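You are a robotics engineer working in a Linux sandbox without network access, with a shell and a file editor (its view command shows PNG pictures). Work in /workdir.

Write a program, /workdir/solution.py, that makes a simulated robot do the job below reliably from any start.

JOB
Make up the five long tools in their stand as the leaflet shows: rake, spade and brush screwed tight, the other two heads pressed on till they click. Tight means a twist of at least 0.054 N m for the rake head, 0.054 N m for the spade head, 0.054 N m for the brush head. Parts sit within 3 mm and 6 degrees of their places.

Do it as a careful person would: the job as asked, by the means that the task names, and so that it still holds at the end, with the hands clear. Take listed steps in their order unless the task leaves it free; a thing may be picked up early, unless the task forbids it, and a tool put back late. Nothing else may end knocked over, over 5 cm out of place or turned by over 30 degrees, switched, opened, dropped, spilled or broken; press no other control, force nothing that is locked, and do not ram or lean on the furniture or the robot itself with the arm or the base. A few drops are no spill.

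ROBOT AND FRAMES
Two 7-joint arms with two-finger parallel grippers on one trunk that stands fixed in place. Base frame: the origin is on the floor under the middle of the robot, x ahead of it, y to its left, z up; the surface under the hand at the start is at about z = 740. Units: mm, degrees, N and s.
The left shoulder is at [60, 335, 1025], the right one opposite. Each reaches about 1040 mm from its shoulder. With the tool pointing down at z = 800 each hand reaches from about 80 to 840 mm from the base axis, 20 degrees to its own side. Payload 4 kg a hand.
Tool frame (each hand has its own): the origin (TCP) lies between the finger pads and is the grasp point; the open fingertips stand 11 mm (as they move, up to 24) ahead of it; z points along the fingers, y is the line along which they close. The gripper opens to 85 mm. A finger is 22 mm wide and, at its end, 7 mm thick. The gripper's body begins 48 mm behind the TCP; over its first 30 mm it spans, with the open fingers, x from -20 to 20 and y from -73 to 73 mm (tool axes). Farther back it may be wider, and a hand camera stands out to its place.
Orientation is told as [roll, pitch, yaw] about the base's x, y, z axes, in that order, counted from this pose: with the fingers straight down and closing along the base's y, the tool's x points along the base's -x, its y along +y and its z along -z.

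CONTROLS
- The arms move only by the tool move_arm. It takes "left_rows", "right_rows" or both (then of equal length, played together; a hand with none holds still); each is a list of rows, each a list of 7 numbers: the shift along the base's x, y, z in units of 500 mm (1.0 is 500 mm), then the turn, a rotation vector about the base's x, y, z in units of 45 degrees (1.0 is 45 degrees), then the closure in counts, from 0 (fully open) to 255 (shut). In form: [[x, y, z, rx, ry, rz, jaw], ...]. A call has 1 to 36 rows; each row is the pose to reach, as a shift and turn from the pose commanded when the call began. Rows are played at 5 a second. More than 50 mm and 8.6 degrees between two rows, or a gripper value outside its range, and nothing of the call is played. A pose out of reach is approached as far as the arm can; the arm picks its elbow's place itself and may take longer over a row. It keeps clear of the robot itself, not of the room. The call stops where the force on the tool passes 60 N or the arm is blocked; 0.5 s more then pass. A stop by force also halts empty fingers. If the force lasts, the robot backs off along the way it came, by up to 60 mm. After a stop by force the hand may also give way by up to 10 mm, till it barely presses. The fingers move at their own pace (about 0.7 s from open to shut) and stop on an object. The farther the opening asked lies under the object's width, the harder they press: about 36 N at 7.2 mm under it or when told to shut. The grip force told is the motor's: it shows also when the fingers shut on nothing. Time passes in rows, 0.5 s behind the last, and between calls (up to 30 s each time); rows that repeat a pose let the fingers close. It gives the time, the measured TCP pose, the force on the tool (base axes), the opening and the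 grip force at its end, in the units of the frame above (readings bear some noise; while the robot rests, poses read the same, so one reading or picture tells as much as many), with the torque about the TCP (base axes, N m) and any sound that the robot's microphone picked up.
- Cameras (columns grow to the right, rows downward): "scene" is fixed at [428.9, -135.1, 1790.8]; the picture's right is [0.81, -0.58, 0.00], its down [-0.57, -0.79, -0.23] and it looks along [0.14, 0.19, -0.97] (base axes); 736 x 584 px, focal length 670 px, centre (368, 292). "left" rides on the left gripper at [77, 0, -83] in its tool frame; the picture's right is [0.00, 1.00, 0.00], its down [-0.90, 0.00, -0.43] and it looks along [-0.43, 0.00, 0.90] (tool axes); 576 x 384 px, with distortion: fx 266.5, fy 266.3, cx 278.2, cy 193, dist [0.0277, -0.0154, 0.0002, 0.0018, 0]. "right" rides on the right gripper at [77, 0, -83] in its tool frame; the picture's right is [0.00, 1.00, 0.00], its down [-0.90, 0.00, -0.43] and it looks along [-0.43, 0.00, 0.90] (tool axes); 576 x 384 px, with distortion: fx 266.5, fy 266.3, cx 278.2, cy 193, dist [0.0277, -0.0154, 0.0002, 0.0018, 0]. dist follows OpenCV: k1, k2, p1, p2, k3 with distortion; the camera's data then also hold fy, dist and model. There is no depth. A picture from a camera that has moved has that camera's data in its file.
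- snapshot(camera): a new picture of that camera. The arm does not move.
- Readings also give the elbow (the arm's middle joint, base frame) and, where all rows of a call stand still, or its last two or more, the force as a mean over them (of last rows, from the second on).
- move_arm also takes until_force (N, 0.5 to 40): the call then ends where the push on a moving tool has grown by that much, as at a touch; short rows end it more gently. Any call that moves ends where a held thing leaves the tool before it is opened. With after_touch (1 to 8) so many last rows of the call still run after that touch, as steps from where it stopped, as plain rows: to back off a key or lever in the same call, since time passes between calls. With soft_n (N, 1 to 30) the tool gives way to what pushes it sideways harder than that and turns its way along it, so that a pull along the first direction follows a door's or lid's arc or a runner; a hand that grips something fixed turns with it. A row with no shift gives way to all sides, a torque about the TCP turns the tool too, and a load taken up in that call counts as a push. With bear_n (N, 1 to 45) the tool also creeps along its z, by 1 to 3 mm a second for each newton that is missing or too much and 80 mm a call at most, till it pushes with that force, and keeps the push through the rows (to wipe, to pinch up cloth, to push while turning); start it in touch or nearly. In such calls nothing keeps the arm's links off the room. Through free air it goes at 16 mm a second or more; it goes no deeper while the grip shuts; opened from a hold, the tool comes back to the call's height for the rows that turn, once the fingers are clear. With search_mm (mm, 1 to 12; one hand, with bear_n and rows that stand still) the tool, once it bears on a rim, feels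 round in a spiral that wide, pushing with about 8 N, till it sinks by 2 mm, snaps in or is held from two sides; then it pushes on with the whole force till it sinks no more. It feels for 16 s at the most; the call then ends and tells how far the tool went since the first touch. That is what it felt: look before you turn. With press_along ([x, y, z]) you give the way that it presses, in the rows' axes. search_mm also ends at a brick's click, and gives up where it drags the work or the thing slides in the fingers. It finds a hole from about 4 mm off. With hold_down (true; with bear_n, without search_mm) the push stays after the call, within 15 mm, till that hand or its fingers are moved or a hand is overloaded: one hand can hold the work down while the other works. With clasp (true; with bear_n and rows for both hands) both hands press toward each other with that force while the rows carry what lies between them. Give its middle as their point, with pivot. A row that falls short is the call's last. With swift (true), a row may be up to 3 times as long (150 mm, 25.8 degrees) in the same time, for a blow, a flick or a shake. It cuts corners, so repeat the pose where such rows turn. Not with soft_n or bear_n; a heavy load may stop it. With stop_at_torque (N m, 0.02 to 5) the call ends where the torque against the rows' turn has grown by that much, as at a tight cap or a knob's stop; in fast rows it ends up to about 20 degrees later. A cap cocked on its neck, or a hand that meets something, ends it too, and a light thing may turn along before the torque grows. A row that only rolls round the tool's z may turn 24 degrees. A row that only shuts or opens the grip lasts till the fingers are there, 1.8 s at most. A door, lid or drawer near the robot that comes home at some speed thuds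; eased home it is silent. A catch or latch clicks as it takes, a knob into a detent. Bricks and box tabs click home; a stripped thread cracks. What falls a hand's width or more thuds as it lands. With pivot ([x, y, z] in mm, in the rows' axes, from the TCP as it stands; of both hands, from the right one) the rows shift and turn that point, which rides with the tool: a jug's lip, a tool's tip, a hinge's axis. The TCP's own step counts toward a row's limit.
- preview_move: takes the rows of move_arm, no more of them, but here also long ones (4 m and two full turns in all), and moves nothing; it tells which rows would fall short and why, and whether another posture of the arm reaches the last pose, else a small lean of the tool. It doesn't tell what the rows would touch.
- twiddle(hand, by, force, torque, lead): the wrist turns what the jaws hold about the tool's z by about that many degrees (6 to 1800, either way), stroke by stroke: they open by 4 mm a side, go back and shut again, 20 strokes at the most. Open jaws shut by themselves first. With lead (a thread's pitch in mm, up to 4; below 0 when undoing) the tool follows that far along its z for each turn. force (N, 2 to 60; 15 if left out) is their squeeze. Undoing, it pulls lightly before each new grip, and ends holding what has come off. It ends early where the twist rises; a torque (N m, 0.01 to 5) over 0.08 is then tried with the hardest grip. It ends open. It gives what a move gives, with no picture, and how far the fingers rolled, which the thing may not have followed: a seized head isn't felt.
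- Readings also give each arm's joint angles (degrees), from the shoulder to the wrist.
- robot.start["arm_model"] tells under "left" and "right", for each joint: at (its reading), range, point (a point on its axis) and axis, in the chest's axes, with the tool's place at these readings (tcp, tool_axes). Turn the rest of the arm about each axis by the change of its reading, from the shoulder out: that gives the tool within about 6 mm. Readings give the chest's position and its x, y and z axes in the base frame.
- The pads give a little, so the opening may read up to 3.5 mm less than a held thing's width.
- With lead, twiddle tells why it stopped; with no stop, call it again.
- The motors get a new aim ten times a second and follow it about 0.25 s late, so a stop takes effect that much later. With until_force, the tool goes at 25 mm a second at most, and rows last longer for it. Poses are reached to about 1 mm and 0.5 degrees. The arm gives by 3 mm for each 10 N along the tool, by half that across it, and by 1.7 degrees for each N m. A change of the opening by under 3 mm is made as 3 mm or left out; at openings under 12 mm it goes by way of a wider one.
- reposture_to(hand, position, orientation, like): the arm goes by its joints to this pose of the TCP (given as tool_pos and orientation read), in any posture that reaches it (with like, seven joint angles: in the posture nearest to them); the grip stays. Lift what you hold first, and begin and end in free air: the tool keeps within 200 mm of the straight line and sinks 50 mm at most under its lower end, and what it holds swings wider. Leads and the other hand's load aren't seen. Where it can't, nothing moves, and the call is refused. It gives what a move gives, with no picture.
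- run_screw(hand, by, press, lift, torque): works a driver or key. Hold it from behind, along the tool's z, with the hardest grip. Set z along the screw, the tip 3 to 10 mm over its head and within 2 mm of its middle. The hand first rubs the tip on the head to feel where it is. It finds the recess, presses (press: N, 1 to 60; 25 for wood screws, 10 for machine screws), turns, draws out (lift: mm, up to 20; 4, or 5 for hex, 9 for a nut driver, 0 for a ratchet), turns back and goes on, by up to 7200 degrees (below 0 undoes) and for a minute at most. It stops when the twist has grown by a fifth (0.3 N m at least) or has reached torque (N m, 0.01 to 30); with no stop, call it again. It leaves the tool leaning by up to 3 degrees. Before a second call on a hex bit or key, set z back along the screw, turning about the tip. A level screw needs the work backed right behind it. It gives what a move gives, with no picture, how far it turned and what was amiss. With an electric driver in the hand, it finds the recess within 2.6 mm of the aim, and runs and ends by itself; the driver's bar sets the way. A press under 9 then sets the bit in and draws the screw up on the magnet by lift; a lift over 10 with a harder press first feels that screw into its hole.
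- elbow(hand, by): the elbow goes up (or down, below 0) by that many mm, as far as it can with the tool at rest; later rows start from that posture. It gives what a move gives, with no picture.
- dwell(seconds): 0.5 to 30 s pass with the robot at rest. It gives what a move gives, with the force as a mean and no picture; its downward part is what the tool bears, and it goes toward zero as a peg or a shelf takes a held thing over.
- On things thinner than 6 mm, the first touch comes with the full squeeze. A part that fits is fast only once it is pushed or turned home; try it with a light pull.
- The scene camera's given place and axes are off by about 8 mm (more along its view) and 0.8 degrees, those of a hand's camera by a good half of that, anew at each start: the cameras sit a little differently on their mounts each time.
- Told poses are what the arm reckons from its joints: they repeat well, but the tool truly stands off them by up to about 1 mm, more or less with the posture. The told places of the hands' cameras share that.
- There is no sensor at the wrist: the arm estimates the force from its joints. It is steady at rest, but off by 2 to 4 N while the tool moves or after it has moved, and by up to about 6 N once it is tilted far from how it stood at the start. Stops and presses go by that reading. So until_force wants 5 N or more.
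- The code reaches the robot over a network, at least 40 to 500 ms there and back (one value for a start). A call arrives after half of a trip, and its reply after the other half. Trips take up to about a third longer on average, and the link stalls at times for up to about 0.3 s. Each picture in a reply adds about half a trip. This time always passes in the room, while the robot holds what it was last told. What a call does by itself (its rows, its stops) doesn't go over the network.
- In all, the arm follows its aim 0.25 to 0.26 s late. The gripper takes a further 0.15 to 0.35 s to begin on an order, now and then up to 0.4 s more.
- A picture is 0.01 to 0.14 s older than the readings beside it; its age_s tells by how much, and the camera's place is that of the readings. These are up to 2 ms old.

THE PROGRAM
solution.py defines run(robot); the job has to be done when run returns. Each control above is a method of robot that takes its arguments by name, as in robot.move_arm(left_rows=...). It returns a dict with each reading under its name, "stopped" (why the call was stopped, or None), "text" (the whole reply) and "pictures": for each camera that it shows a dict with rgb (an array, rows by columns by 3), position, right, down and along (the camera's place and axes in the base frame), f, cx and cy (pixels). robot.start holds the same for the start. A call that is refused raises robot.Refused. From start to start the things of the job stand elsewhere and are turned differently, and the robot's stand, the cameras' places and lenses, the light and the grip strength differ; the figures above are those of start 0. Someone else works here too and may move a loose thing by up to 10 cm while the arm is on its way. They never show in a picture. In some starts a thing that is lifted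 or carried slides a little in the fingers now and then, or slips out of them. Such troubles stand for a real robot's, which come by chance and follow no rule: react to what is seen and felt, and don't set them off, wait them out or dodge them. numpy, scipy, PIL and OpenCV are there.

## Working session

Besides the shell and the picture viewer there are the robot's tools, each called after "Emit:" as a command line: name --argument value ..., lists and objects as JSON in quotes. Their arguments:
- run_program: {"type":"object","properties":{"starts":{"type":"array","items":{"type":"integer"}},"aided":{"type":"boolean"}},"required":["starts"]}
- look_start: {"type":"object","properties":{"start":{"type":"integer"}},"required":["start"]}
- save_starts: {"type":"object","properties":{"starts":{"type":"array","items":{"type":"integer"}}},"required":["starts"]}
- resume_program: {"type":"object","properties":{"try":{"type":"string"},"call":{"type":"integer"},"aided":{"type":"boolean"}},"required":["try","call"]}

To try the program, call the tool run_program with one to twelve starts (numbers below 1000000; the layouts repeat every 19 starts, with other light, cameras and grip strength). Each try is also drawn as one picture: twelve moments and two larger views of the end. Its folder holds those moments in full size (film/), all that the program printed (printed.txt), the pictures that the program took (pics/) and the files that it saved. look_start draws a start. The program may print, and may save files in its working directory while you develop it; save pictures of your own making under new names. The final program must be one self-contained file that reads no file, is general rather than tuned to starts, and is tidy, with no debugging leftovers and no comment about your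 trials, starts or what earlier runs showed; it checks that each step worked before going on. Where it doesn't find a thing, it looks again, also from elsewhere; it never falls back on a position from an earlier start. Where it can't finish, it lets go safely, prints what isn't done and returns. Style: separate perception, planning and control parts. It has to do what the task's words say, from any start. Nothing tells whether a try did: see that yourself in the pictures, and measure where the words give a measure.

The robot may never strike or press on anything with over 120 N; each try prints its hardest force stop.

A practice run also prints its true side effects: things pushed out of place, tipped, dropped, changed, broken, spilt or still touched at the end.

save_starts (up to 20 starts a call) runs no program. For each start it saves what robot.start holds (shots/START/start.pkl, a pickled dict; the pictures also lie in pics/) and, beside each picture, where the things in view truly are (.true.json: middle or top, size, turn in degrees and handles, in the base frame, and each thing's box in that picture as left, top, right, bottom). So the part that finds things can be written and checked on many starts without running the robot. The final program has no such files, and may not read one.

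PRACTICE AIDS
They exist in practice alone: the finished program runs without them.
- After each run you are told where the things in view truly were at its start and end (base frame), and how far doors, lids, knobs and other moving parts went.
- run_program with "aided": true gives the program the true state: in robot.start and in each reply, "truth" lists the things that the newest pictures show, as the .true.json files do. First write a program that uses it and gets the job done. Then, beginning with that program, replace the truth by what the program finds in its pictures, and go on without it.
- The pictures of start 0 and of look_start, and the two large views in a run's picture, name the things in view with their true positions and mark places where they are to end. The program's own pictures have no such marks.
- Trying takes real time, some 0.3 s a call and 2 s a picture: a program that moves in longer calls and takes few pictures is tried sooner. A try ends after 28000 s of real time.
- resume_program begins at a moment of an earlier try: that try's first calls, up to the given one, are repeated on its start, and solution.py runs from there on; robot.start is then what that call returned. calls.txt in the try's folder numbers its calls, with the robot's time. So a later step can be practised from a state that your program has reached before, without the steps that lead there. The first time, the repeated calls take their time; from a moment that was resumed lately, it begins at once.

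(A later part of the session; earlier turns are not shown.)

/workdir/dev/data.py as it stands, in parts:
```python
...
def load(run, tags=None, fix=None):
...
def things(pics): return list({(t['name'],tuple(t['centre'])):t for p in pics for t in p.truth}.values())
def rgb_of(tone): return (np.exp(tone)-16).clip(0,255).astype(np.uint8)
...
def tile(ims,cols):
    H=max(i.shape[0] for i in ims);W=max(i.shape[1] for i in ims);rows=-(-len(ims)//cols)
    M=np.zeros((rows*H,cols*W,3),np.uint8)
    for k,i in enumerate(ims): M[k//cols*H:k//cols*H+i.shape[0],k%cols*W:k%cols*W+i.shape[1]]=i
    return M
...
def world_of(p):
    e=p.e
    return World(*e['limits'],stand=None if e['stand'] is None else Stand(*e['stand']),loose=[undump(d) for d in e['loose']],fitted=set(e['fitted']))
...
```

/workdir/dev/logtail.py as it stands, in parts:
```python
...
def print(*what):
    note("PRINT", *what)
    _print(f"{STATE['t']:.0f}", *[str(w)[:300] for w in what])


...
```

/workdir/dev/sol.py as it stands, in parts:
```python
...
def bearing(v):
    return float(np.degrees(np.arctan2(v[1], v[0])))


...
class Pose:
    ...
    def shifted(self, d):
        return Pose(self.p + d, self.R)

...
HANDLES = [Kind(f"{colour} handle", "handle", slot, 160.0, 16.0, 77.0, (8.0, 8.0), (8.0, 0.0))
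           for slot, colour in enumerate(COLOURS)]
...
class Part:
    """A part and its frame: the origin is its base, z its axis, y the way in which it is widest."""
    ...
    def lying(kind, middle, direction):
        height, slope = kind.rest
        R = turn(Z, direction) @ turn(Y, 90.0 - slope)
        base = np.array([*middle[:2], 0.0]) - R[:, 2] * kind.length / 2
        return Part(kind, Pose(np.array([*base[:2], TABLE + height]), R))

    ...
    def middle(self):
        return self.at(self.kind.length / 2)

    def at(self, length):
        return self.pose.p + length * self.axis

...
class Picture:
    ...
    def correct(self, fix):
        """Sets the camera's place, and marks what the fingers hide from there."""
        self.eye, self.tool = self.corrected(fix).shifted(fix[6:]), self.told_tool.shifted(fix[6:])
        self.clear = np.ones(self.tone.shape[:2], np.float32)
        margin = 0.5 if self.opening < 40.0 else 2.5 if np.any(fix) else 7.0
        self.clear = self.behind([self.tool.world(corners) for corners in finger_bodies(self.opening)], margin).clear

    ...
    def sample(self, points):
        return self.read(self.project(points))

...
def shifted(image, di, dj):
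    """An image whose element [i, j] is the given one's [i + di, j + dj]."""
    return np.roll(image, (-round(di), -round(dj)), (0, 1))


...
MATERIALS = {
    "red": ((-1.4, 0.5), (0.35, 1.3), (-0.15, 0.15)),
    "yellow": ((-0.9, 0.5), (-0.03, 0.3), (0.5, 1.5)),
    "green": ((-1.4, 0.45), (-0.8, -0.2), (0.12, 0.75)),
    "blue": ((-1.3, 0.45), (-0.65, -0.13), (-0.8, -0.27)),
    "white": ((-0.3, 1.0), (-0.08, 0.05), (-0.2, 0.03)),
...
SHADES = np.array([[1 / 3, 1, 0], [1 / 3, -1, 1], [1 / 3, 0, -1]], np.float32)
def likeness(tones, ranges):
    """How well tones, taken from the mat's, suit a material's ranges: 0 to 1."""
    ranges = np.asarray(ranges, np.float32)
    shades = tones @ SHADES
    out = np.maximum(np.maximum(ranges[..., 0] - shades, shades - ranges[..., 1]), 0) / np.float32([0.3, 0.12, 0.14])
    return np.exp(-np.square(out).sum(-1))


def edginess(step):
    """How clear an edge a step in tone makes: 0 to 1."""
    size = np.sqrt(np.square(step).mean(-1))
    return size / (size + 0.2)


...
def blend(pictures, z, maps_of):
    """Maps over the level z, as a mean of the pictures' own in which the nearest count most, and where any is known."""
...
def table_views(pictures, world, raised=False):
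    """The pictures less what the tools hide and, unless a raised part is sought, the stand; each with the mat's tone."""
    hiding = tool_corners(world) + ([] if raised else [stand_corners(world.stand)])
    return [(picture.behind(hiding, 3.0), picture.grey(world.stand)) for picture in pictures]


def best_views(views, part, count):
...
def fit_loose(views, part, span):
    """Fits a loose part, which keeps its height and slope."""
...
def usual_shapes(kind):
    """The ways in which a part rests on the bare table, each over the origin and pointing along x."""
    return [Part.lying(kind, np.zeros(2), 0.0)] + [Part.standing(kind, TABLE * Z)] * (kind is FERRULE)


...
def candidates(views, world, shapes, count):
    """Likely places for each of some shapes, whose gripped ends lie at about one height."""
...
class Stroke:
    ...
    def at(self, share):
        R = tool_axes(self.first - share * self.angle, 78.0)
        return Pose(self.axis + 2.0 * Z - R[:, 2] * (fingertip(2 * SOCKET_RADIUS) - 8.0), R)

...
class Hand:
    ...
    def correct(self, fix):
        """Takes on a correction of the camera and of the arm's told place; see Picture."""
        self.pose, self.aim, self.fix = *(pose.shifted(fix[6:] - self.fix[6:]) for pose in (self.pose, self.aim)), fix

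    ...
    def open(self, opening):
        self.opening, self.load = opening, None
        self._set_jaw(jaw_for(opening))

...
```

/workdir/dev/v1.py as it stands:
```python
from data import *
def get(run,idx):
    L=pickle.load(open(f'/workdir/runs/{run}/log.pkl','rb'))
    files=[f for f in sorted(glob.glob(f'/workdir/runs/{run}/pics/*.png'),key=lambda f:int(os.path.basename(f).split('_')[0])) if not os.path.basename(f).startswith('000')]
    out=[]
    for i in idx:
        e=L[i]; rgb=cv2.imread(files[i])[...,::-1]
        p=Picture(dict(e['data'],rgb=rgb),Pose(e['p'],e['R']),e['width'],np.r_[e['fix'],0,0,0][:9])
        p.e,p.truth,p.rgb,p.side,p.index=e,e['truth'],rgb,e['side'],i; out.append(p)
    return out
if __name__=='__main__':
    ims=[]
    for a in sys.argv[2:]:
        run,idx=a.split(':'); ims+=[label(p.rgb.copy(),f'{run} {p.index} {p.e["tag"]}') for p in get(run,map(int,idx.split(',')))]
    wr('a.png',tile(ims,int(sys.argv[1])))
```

```bash
cd /workdir/dev; cat > t38.py <<'EOF'
from v1 import *
np.set_printoptions(suppress=True,linewidth=200,precision=2)
def pics_of(run,idx):
    L=pickle.load(open(f'/workdir/runs/{run}/log.pkl','rb')); P=get(run,idx); fix={e['side']:e['fix'] for e in L[12:40]}
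    for p in P: p.correct(fix[p.side])
    w=world_of(get(run,[12])[0]); w.loose=[]
    return P,w
if __name__=='__main__':
  ims=[]
  for run,idx in (('028_start11',range(6)),('028_start12',list(range(6))+list(range(12,18)))):
    P,w=pics_of(run,idx); views=table_views(P,w); T=things(P)
    t=[t for t in T if t['name'][:3]=='yel'][0]; true=Part.lying(HANDLES[1],np.array(t['centre'],float),t['yaw']+90)
    print(run,t['centre'],[(c.middle.round(),round(bearing(c.axis)),round(fit_loose(views,c,3.0)[0],2)) for c in candidates(views,w,usual_shapes(HANDLES[1]),lambda k:4)])
    print('  true',round(fit_loose(views,true,3.0)[0],2),[v[0].index for v in best_views(views,true,2)])
    for p,g in views:
        tone,seen=p.sample(true.at(40)[None,None]+8*Z)
        if seen.all(): print('    ',p.index,(tone[0,0]-g)@SHADES,round(fit_loose([(p,g)],true,3.0)[0],2))
EOF
python t38.py; sed -n '1,/^def find_stand/p' ../src/s2_stand.py
```

```text
028_start11 [545.0, 250.0, 748.0] [(array([ 413., -195.,  748.]), -80, 0.27), (array([ 415., -217.,  748.]), -80, 0.24), (array([413.,  69., 748.]), 80, 0.24), (array([ 413., -226.,  748.]), 88, 0.21)]
  true 0.44 [0, 1]
     0 [ 0.34 -0.04  0.11] 0.33
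     1 [ 0.14 -0.03  0.84] 0.6
     5 [-0.07 -0.    1.08] 0.65
028_start12 [643.0, 290.0, 748.0] [(array([1072., -245.,  748.]), 32, 0.11), (array([1009., -280.,  748.]), -136, 0.11), (array([1061., -234.,  748.]), 24, 0.18), (array([1045., -231.,  748.]), 28, 0.14)]
  true 0.67 [1, 12]
     0 [0.07 0.01 0.92] 0.69
     1 [0.21 0.06 0.71] 0.7
     5 [-0.05  0.01  1.28] 0.67
     12 [ 0.12 -0.    0.87] 0.66
     13 [0.09 0.03 1.15] 0.67
     17 [-0.09  0.02  1.38] 0.69


# ======================================================================================================
# Perception: the stand, the cameras' true places, and the bounds of the workplace
# ======================================================================================================

# The step in tone from the stand's wood to each of its dots, and to a hole.
DOT_STEPS = unit([[0.15, -0.8, -0.45], [0.2, 0.45, -0.45], [-0.85, 0.05, -0.05], [-0.7, -0.05, 0.7], [0.15, 0.45, 0.9]])
HOLE_STEP = unit([-1.0, -0.9, -0.6])
MARKS = [(np.array([(slot - 2) * HOLE_PITCH, DOT_ROW, 0.6]), DOT_STEPS[slot]) for slot in SLOTS] + \
        [(np.array([(slot - 2) * HOLE_PITCH, HOLE_ROW, 0.0]), HOLE_STEP) for slot in SLOTS]
BARE_WOOD = 17.0    # of the table's top, round the mat
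CELL = 2.0
XS, YS = np.arange(300.0, 1040.0, CELL), np.arange(-560.0, 740.0, CELL)


def blend(pictures, z, maps_of):
    """Maps over the level z, as a mean of the pictures' own in which the nearest count most, and where any is known."""
    points, total, weights = grid(XS, YS, z), 0.0, 1e-9
    for picture in pictures:
        tones, seen = picture.sample(points)
        seen = cv2.erode(seen.astype(np.uint8), np.ones((3, 3)))
        weight = (seen * (300.0 / np.linalg.norm(points - picture.eye.p, axis=-1)) ** 8).astype(np.float32)
        total, weights = total + np.array(maps_of(picture, tones)) * weight, weights + weight
    return total / weights, weights > 1e-4


def find_stand(pictures):
```

```bash
cd /workdir/dev; cat > t39.py <<'EOF'
from t38 import *
P,w=pics_of('028_start12',list(range(6))+list(range(12,18))); views=table_views(P,w); greys=dict(views)
def maps_of(picture,tones): return [likeness(tones-greys[picture],MATERIALS['yellow']),edginess(shifted(tones,1,0)-shifted(tones,-1,0))]+list(np.moveaxis(tones,-1,0))
m,known=blend(list(greys),748,maps_of)
a=rgb_of(np.moveaxis(m[2:],0,-1))[::-1,::-1]; b=np.repeat((m[0]*255).astype(np.uint8)[::-1,::-1,None],3,-1)
wr('a.png',tile([a,b],1)); print([ (p.index,g.round(2)) for p,g in views][:12], w.front,w.wall,w.border)
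EOF
python t39.py | cut -c1-600
```

```text
[(0, array([5.15, 5.06, 4.81], dtype=float32)), (1, array([5.08, 4.99, 4.72], dtype=float32)), (2, array([5.09, 5.  , 4.74], dtype=float32)), (3, array([5.27, 5.2 , 4.94], dtype=float32)), (4, array([5.17, 5.08, 4.83], dtype=float32)), (5, array([5.09, 5.  , 4.76], dtype=float32)), (12, array([5.13, 5.03, 4.78], dtype=float32)), (13, array([5.08, 4.99, 4.72], dtype=float32)), (14, array([5.05, 4.96, 4.7 ], dtype=float32)), (15, array([5.2 , 5.13, 4.88], dtype=float32)), (16, array([5.12, 5.03, 4.78], dtype=float32)), (17, array([5.07, 4.98, 4.74], dtype=float32))] 419.0 627.0 -242.0
```

View /workdir/dev/a.png

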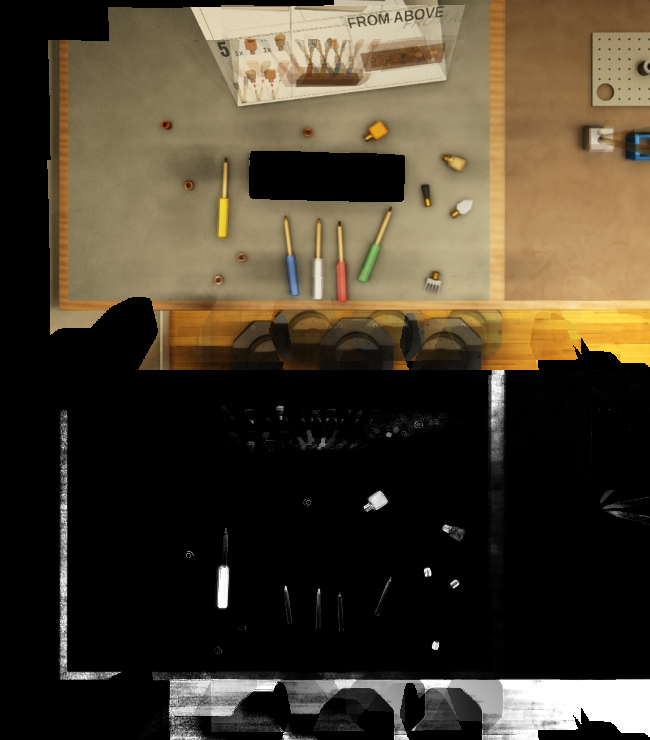

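```bash
cd /workdir; wc -l src/*.py; ls dev | head -100; cat dev/build.py
```

```text
    82 src/a_geom.py
   142 src/b_things.py
   133 src/c1_hand.py
   470 src/c2_job.py
    74 src/kin.py
   127 src/p1_space.py
    92 src/p2_motion.py
   348 src/p3_plans.py
   252 src/s1_picture.py
   141 src/s2_stand.py
   239 src/s4_parts.py
  2100 total
a.png
aided.py
arm0.py
b.png
build.py
c.png
cam.py
d0r.npy
d1.py
d2.py
data.py
drops.py
ed.py
exp1.py
g.py
kin.py
lib0.py
lib1.py
logtail.py
m0.png
m0.txt
m1.png
m1.txt
m2.png
m2.txt
m3.png
m4.png
mkworlds.py
mock.py
mont.py
montage.py
moves.py
o0.png
o1.png
o1.txt
ortho.py
res1.py
sol.py
surv.py
surv2.py
t1.py
t10.py
t11.py
t12.py
t13.py
t14.py
t15.py
t16.py
t17.py
t18.py
t19.py
t2.py
t20.py
t21.py
t22.py
t23.py
t24.py
t25.py
t26.py
t27.py
t28.py
t29.py
t3.py
t30.py
t31.py
t32.py
t33.py
t34.py
t35.py
t36.py
t37.py
t38.py
t39.py
t4.py
t5.py
t6.py
t7.py
t8.py
t9.py
tab.py
tr.sh
truthw.py
v1.py
worlds.pkl
import sys
order=['a_geom','b_things','s1_picture','s2_stand','s3_room','s4_parts','p1_space','kin','p2_motion','p3_plans','c1_hand','c2_job']
import os
def source(tails=()):
    s=''.join(open(f'/workdir/src/{n}.py').read() for n in order if os.path.exists(f'/workdir/src/{n}.py'))
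    for t in tails: s+='\n\n'+open(f'/workdir/dev/{t}.py').read()
    return s
if __name__=='__main__':
    s=source(sys.argv[1:]); compile(s,'solution.py','exec'); open('/workdir/solution.py','w').write(s)
    open('/workdir/dev/sol.py','w').write(source())
    print(len(s.splitlines()),'lines')
```

```bash
cd /workdir/src; cat c2_job.py
```

```text
# ======================================================================================================
# Control: both arms in the workplace
# ======================================================================================================

class Crew:
    """The two arms, of which one works at a time, and what they know of the workplace."""

    def __init__(self, robot):
        self.hands = self.left, self.right = Hand(robot, "left"), Hand(robot, "right")
        self.world, self.busy, self.rests = World(), None, {}
        for hand in self.hands:
            poses = [Pose(np.array([440.0, hand.chain.shoulder[1] * share, 1170.0]), tool_axes(0.0))
                     for share in (0.95, 0.8)]
            self.rests[hand] = next(Planner(hand.chain, hand.q, self.world).look(poses))

    def other(self, hand):
        return self.left if hand is self.right else self.right

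    def planner(self, hand, world=None):
        other = self.other(hand)
        return Planner(hand.chain, hand.q, world or self.world, arm_blocks(other.chain, self.rests[other]))

    def best(self, plan_with):
        """The cheaper of the two hands' plans, with the hand in place of the cost, or None."""
        plans = [(plan_with(self.planner(hand)), hand) for hand in self.hands]
        plans = [(plan[0] + 15.0 * (hand is not self.busy), hand, *plan[1:]) for plan, hand in plans if plan]
        return min(plans, key=lambda plan: plan[0])[1:] if plans else None

    def travel(self, hand, postures):
        """Goes through free air to the first of the postures to which there is a way."""
        other = self.other(hand)
        if self.busy is other:
            self.park(other)
        self.busy = hand
        reach = Reach(hand.chain, obstacles(self.world) + arm_blocks(other.chain, other.q), hand.opening, hand.load)
        goals, rest = list(islice(postures, 8)), self.rests[hand]
        ways = chain((stops for q in goals for stops in ([q], [rest, q])),
                     ([via, q] for q in goals[:2] for via in reach.byways(hand.q, q)))
        for stops in ways:
            routes = [reach.route(start, goal) for start, goal in zip([hand.q] + stops, stops)]
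            if None not in routes and all(hand.swing(leg) for leg in chain(*routes)):
                return
        raise NoWay(f"the {hand.side} arm found no way")

    def park(self, hand):
        self.travel(hand, [self.rests[hand]])
        self.busy = None

    def look(self, poses, hand=None):
        """A picture from the first of the poses that the hand, or else either hand, can get to."""
        if hand is None:
            hands = sorted(self.hands, key=lambda hand: hand is not self.busy)
            hand = next((hand for hand in hands if any(True for _ in self.planner(hand).look(poses))), hands[0])
        self.travel(hand, self.planner(hand).look(poses))
        hand.open(85.0)
        return hand.picture()

    def looks(self, pose_lists, hand=None):
        """A picture for each list of poses, as far as they can be got to."""
        pictures = []
        for poses in pose_lists:
            with suppress(NoWay):
                pictures.append(self.look(poses, hand))
        return pictures

    # ---- finding things

    def look_round(self, turn_number=0):
        """Each hand's pictures of the mat from above; every other time from other spots."""
        near, far, middle, wide = [(480.0, 720.0, 40.0, 260.0), (550.0, 790.0, -50.0, 230.0),
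                                   (440.0, 650.0, 130.0, 250.0)][turn_number % 3]
        views = {}
        for hand in sorted(self.hands, key=lambda hand: hand is not self.busy):
            outer = min(middle + wide * np.sign(hand.chain.shoulder[1]), self.world.wall - 150.0)
            spots = [(near, outer), (far, outer), (far if hand is self.left else near, middle)]
            views[hand] = self.looks([[look_pose(np.array([x, y, TABLE]), height, 0.0, lean) for height in (350.0, 400.0)
                                       for lean in (STRAIGHT_DOWN, 18.0, 33.0, 10.0, 40.0)] for x, y in spots], hand)
        return views

    def locate_stand(self):
        """Looks round till the stand is found; gives the pictures."""
        for turn_number in range(3):
            views = self.look_round(turn_number)
            stand = find_stand(views[self.left] + views[self.right])
            if stand is not None:
                self.world.stand = stand
                return views
        raise Mishap("the stand is nowhere to be seen")

    def survey(self):
        """Finds the stand, the cameras' true places, the bounds of the workplace and the parts."""
        for hand in self.hands:
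            hand.correct(np.zeros(9))
            self.park(hand)
        views, seen = self.locate_stand(), {}
        pictures = views[self.left] + views[self.right]
        self.world = find_limits(pictures, self.world)
        for hand in sorted(self.hands, key=lambda hand: hand is not self.busy):
            stand, outward = self.world.stand, np.sign(hand.chain.shoulder[1])
            close = self.looks([[look_pose(stand.top, distance, stand.inward + outward * side * share, lean)
                                 for distance in (210.0, 250.0) for share in (1.0, 0.6, 0.0)]
                                for side, lean in ((25.0, 35.0), (0.0, 68.0), (-60.0, 40.0))], hand)
            seen[hand] = calibrate(views[hand] + close, stand)
            if seen[hand] is None:
                raise Mishap(f"the {hand.side} camera did not get a good view of the stand")
        self.world.stand = mean_stand([stand for _, stand in seen.values()])
        for hand, (fix, stand) in seen.items():
            hand.correct(np.r_[fix, self.world.stand.top - stand.top])
            for picture in views[hand]:
                picture.correct(hand.fix)
        self.world = find_limits(pictures, self.world)
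        self.locate_parts(pictures, fallen=False)

    def locate_parts(self, pictures, fallen):
        """Finds the parts that are not in the stand: doubtful ones from close by, missing ones from elsewhere."""
        wanted = [kind for panel in LEAFLET for kind, slot in panel if (kind.role, slot) not in self.world.fitted]
        visited, turn_numbers = [np.zeros(3)], [1, 2]
        while True:
            found, count = find_parts(pictures, self.world, wanted, fallen), len(pictures)
            self.world.loose = [part for _, part in found]
            for quality, part in found:
                new = len(visited) < 12 and np.linalg.norm(visited - part.middle, axis=1).min() > 50.0
                if new and (quality < CLEAR or part.raised):
                    visited.append(part.middle)
                    pictures = pictures + self.looks(close_looks(part))
            if len(pictures) == count:
                if len(found) == len(wanted) or not turn_numbers:
                    return
                pictures = sum(self.look_round(turn_numbers.pop(0)).values(), pictures)

    def measure(self, picture, kind, slot):
        """How far above its home in the stand a part is, or None if the picture does not show it there."""
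        stand = refit_stand([picture], self.world)
        if stand is None:
            return None
        self.world.stand = stand
        quality, height = refit_seated(picture, self.world, kind, slot)
        return height if quality > FAINT and -3.0 < height < 8.0 else None

    def inspect(self, kind, slot, hand=None):
        """Looks at a part's place in the stand, from a second side if need be; gives what `measure` gives."""
        for side in (0.0, 25.0):
            poses = [inspection(self.world.stand, slot, distance, side * way, lean)
                     for distance in (235.0, 270.0) for way in (1, -1) for lean in (62.0, 54.0, 70.0)]
            height = self.measure(self.look(poses, hand), kind, slot)
            if height is not None:
                self.world.fitted.add((kind.role, slot))
                return height
        self.world.fitted.discard((kind.role, slot))
        return None

    # ---- taking and putting down

    def pick(self, part, hand, grasp, posture):
        """Has a close look at a part and lifts it; tells whether it did, or found it lying otherwise than planned for."""
        name = part.kind.name
        self.travel(hand, [posture])
        hand.open(grasp.opening)
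        quality, seen = refit_loose(hand.picture(), self.world, part)
        if quality < FAINT:
            raise Mishap(f"the {name} is not where it was")
        self.world.loose = self.world.without(part).loose + [seen]
        grasp = grasp_of(seen, grasp.style)
        if abs(seen.axis @ part.axis) < 0.9 or self.planner(hand).pick(seen, grasp, 1.0) is None:
            return False
        near = grasp.pose.shifted(-30.0 * grasp.pose.R[:, 2])
        hand.go(grasp.hover)
        hand.go(near, step=15.0)
        hand.trim(near)
        hand.line(hand.aim.shifted(grasp.pose.p - near.p), step=5.0, until_force=9.0)
        if np.linalg.norm(hand.pose.p - grasp.pose.p) > 3.0:
            hand.go(grasp.hover)
            raise Mishap(f"the fingers met something at the {name}")
        hand.shut()
        if hand.holds(part.kind):
            hand.load, self.world = grasp.held, self.world.without(seen)
            hand.go(grasp.lifted, step=12.0)
        if not hand.holds(part.kind):
            self.set_down(hand, grasp)
            raise Mishap(f"the fingers did not get the {name} as they should")
        return True

    def check_hold(self, hand):
        """Sees how the held part sits in the fingers; gives the picture less what the part hides."""
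        picture, kind = hand.picture(), hand.load.kind
        quality, held = refit_held(picture, hand.load)
        if not hand.holds(kind) or quality < FAIR:
            raise Mishap(f"the {kind.name} has slipped")
        hand.load = held
        return picture.behind(corners_of([held.carried_to(picture.tool)]))

    def set_down(self, hand, grasp):
        """Lowers what the hand holds to the table, lets go and backs off."""
        if not hand.empty and hand.pose.p[2] > grasp.pose.p[2] + 2.0:
            hand.line(grasp.pose, step=4.0, until_force=8.0)
        hand.open(max(grasp.opening, hand.width + 8.0))
        hand.go(grasp.hover, step=15.0)

    def put_down(self, hand, suits):
        """Lays the held part on a free spot, if possible on one that suits."""
        planner = self.planner(hand)
        spots = chain(planner.put_down(hand.load, suits), planner.put_down(hand.load, lambda part: True))
        for part, grasp, posture in islice(spots, 5):
            with suppress(NoWay):
                self.travel(hand, [posture])
                if hand.empty:
                    raise Mishap(f"the {part.kind.name} has slipped out")
                self.set_down(hand, grasp)
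                self.world.loose.append(part)
                return
        raise Mishap("the part could not be put down")


# ======================================================================================================
# Control: the job
# ======================================================================================================

THREAD, TIGHT = 4 * 360.0, 0.054     # how far a head turns before it seats, and the twist asked for (N m)
FEELING = [(0, 0), (-1, 0), (1, 0), (0, 1), (0, -1), (-2, 0), (2, 0)]


class Job(Crew):
    def __init__(self, robot):
        super().__init__(robot)
        self.step, self.done, self.turned = None, set(), 0.0

    def run(self):
        try:
            self.persist(self.survey, recover=self.let_go)
            with suppress(GivenUp):
                self.persist(self.clear_the_way)
            for panel in LEAFLET:
                self.persist(lambda: self.work_through(panel), tries=10)
        except GivenUp:
            print("Giving up.")
        finally:
            self.finish()

    def persist(self, action, recover=None, tries=4):
        """Does something; after each mishap, takes stock and goes on."""
        for number in range(tries):
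            try:
                if number:
                    (recover or self.take_stock)()
                return action()
            except Mishap as mishap:
                print(f"Setback: {mishap}.")
        raise GivenUp

    def let_go(self):
        """Gets the working hand empty and out into free air."""
        hand = self.busy
        if hand is None:
            return
        reach = Reach(hand.chain, obstacles(self.world), hand.opening, hand.load)
        if not hand.empty:
            if reach.hand_room([hand.pose]) < 5.0:
                hand.go(hand.aim.shifted(45.0 * Z), step=10.0)
            self.put_down(hand, self.fits_later)
        else:
            hand.open(max(hand.width, SCREW_OPENING))
            if reach.hand_room([hand.pose]) < 10.0:
                hand.go(hand.aim.shifted(-55.0 * hand.aim.R[:, 2]), step=15.0)

    def take_stock(self):
        self.let_go()
        pictures = sum(self.locate_stand().values(), [])
        self.world.stand = refit_stand(pictures, self.world) or self.world.stand
        if self.step is not None:
            self.inspect(*self.step)
        self.locate_parts(pictures, fallen=True)

    def finish(self):
        for action in (self.let_go, self.drop_load, *(partial(self.park, hand) for hand in self.hands)):
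            with suppress(Mishap):
                action()
        missing = [f"the {kind.name} at the {COLOURS[slot]} dot" for panel in LEAFLET for kind, slot in panel
                   if (kind, slot) not in self.done]
        print("Not done: " + ", ".join(missing) + "." if missing else "All five tools are made up.")

    def drop_load(self):
        """As a last resort, sets a held part down on whatever is below it."""
        hand = self.busy
        if hand is not None and not hand.empty:
            while hand.pose.p[2] > TABLE + 25.0 and not hand.sink(min(hand.pose.p[2] - TABLE - 20.0, 150.0), 8.0, 5.0):
                if hand.aim is hand.pose:
                    break
            hand.open(40.0)
            hand.go(hand.aim.shifted(-55.0 * hand.aim.R[:, 2]), step=15.0)

    # ---- the order of work

    def fits_later(self, part):
        """Whether a part could be fitted from where it is when its turn comes."""
        number = next(n for n, panel in enumerate(LEAFLET) if part.kind in dict(panel))
        slot = 2 if part.kind is FERRULE else part.kind.slot
        left = [other for other in self.world.loose if any(other.kind in dict(panel) for panel in LEAFLET[number + 1:])]
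        handles = {("handle", other) for other in SLOTS if other != slot or number > 0}
        later = replace(self.world, loose=left + [part], fitted=self.world.fitted | handles)
        return any(self.planner(hand, later).pick_and_fit(part, slot) for hand in self.hands)

    def move_one_of(self, parts):
        """Brings one of the parts to a better spot; tells whether a hand could get at any."""
        for part in parts:
            plan = self.best(lambda planner: planner.pick_to_move(part))
            if plan is not None:
                if self.pick(part, *plan):
                    self.put_down(plan[0], self.fits_later)
                return True
        return False

    def clear_the_way(self):
        """Brings out the parts that would be out of reach once the handles stand."""
        awkward = [part for part in self.world.loose if not self.fits_later(part)]
        while self.move_one_of(awkward):
            awkward = [part for part in awkward if part in self.world.loose]

    def work_through(self, panel):
        """Does the steps of one panel of the leaflet, in whichever order their parts can be got at."""
        for _ in range(3 * len(panel)):
            steps = [step for step in panel if step not in self.done]
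            if not steps:
                return
            if not any(self.make_up(*step) for step in steps):
                parts = [part for part in self.world.loose if part.kind in dict(steps)]
                if not parts:
                    raise Mishap(f"the {steps[0][0].name} is nowhere to be seen")
                hindering = sorted(self.world.loose, key=lambda other: gap_between(other, parts[0]))[1:2]
                if not self.move_one_of(parts + hindering):
                    raise Mishap(f"no hand can get at the {parts[0].kind.name}")
        raise Mishap("the work is not getting on")

    def make_up(self, kind, slot):
        """Does one step of the leaflet; tells whether there was a way to."""
        if (kind.role, slot) not in self.world.fitted:
            hole = self.world.stand.hole(slot)
            parts = sorted((p for p in self.world.loose if p.kind is kind), key=lambda p: np.linalg.norm(p.middle - hole))
            plans = ((part, self.best(lambda planner: planner.pick_and_fit(part, slot))) for part in parts)
            part, plan = next(((part, plan) for part, plan in plans if plan is not None), (None, None))
            if plan is None:
                return False
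            self.step = None
            if not self.pick(part, *plan):
                return True
            self.step, self.turned = (kind, slot), 0.0
            self.fit(plan[0], kind, slot)
        self.step = kind, slot
        if kind.screwed:
            self.screw(kind)
        elif kind.role == "head":
            self.press(kind)
        height = self.inspect(kind, slot)
        if height is None or height > 2.0:
            raise Mishap(f"the {kind.name} is not home")
        self.done.add(self.step)
        return True

    # ---- fitting

    def fit(self, hand, kind, slot):
        """Takes the held part to the stand and puts it in; if it does not go in, measures anew."""
        self.check_hold(hand)
        for distances in ((215.0, 250.0, 290.0), (250.0, 215.0, 290.0), (200.0, 230.0, 270.0), (230.0, 270.0, 200.0)):
            fitting = self.sight(hand, kind, slot, distances)
            if fitting is not None and self.lower(hand, kind, fitting):
                hand.open(kind.width + 10.0)
                self.world.fitted.add((kind.role, slot))
                hand.go(hand.aim.shifted(fitting.withdrawn.p - fitting.home.p), step=15.0)
                return
        raise Mishap(f"the {kind.name} did not go in")

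    def sight(self, hand, kind, slot, distances):
        """Measures the held part and the stand in one picture. Gives the way in, or None if the stand does not
        show or the part has slid so far that the way has to be planned anew."""
        planned, plan = hand.load, self.planner(hand).fit(hand.load, slot, distances)
        if plan is None:
            raise Mishap(f"the {kind.name} cannot be fitted as it is held")
        self.travel(hand, plan[2])
        stand = refit_stand([self.check_hold(hand)], self.world)
        if stand is None or np.linalg.norm(planned.pose.way_to(hand.load.pose), axis=1).max() > 10.0:
            return None
        self.world.stand = stand
        return Fitting.of(hand.load, stand.seated(kind, slot), plan[1].swing)

    def lower(self, hand, kind, fitting):
        """Feels the part down into or onto its place, at spots round the one that was seen; tells whether it went."""
        depth, force, needed, pitch = {"handle": (14.0, 8.0, 8.0, 1.7), "ferrule": (22.0, 8.0, 16.0, 1.5),
                                       "head": (22.0, 13.0, 3.5, 2.4)}[kind.role]
        rim, home = fitting.home.p[2] + fitting.drop, fitting.home.p[2]
        hand.go(fitting.approach, step=15.0, turn_step=5.0)
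        hand.go(fitting.entry, step=15.0)
        for back, aside in FEELING:
            above = fitting.above.shifted(pitch * (back * fitting.away + aside * np.cross(Z, fitting.away)))
            hand.go(above, step=10.0)
            hand.trim(above)
            hand.sink(6.0 + depth, force)
            if not hand.holds(kind):
                raise Mishap(f"the {kind.name} has slipped")
            if home - 2.0 < hand.pose.p[2] < rim - needed:
                if kind.role != "head":
                    hand.sink(hand.pose.p[2] - home + 2.0, 10.0, step=5.0)
                return True
            hand.go(hand.aim.shifted((above.p[2] - hand.aim.p[2]) * Z), step=10.0)
        hand.go(fitting.entry)
        hand.go(fitting.approach)
        return False

    def come_to(self, head, plan_with):
        """Brings a hand before a head on its stud and has a look. Gives the hand, its plan and the head's home."""
        plan = self.best(plan_with)
        if plan is None:
            raise Mishap(f"no hand can get at the {head.name} on its handle")
        hand, move, postures = plan
        self.travel(hand, postures)
        hand.open(85.0)
        if self.measure(hand.picture(), head, head.slot) is None and self.inspect(head, head.slot, hand) is None:
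            raise Mishap(f"the {head.name} is not on its stud")
        self.travel(hand, postures)
        return hand, replace(move, axis=self.world.stand.seated(head, head.slot).pose.p)

    def press(self, head):
        """Presses a head on with the side of the shut fingers, till it clicks."""
        hand, press = self.come_to(head, lambda planner: planner.pressing(head))
        hand.shut()
        hand.go(press.entry, step=15.0, turn_step=5.0)
        hand.go(press.over, step=15.0)
        clicks = hand.clicks
        for force in (28.0, 38.0):
            if hand.clicks == clicks:
                hand.sink(15.0 + 1.3 * force, force, step=3.0)
                hand.go(press.over, step=10.0)
        hand.go(press.entry, step=15.0)

    def screw(self, head):
        """Turns a head stroke by stroke till it resists with the twist that is asked for."""
        hand, stroke = self.come_to(head, lambda planner: planner.screwing(head))
        hand.open(SCREW_OPENING)
        hand.go(stroke.entry, step=15.0, turn_step=5.0)
        hand.go(stroke.at(0.5), step=12.0)
        hand.follow((SCREW_OPENING, stroke.through(0.5, 0.0)))
        forth, back = (0.0, stroke.through(0.0, 1.0)), (SCREW_OPENING, stroke.through(1.0, 0.0))
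        firm, limit = 0, max(self.turned, THREAD) + 720.0
        while True:
            self.turned += stroke.angle
            if self.turned <= THREAD and self.turned % 360 > stroke.angle:
                hand.follow(forth, back)
                continue
            hand.follow(forth)
            gripped, twist = hand.holds(head), hand.twist_about(stroke.axis)
            hand.open(SCREW_OPENING)
            twist -= hand.twist_about(stroke.axis)
            note("twist", head.name, self.turned, round(twist, 3), gripped)
            firm = firm + 1 if twist > TIGHT and self.turned > THREAD else 0
            if firm == 2 or not gripped or self.turned > limit:
                break
            hand.follow(back)
        hand.follow((SCREW_OPENING, stroke.through(1.0, 0.5)))
        hand.go(stroke.entry, step=15.0)
        if firm < 2:
            raise Mishap(f"the {head.name} did not get tight")


def note(*what):
    pass


def run(robot):
    Job(robot).run()
```

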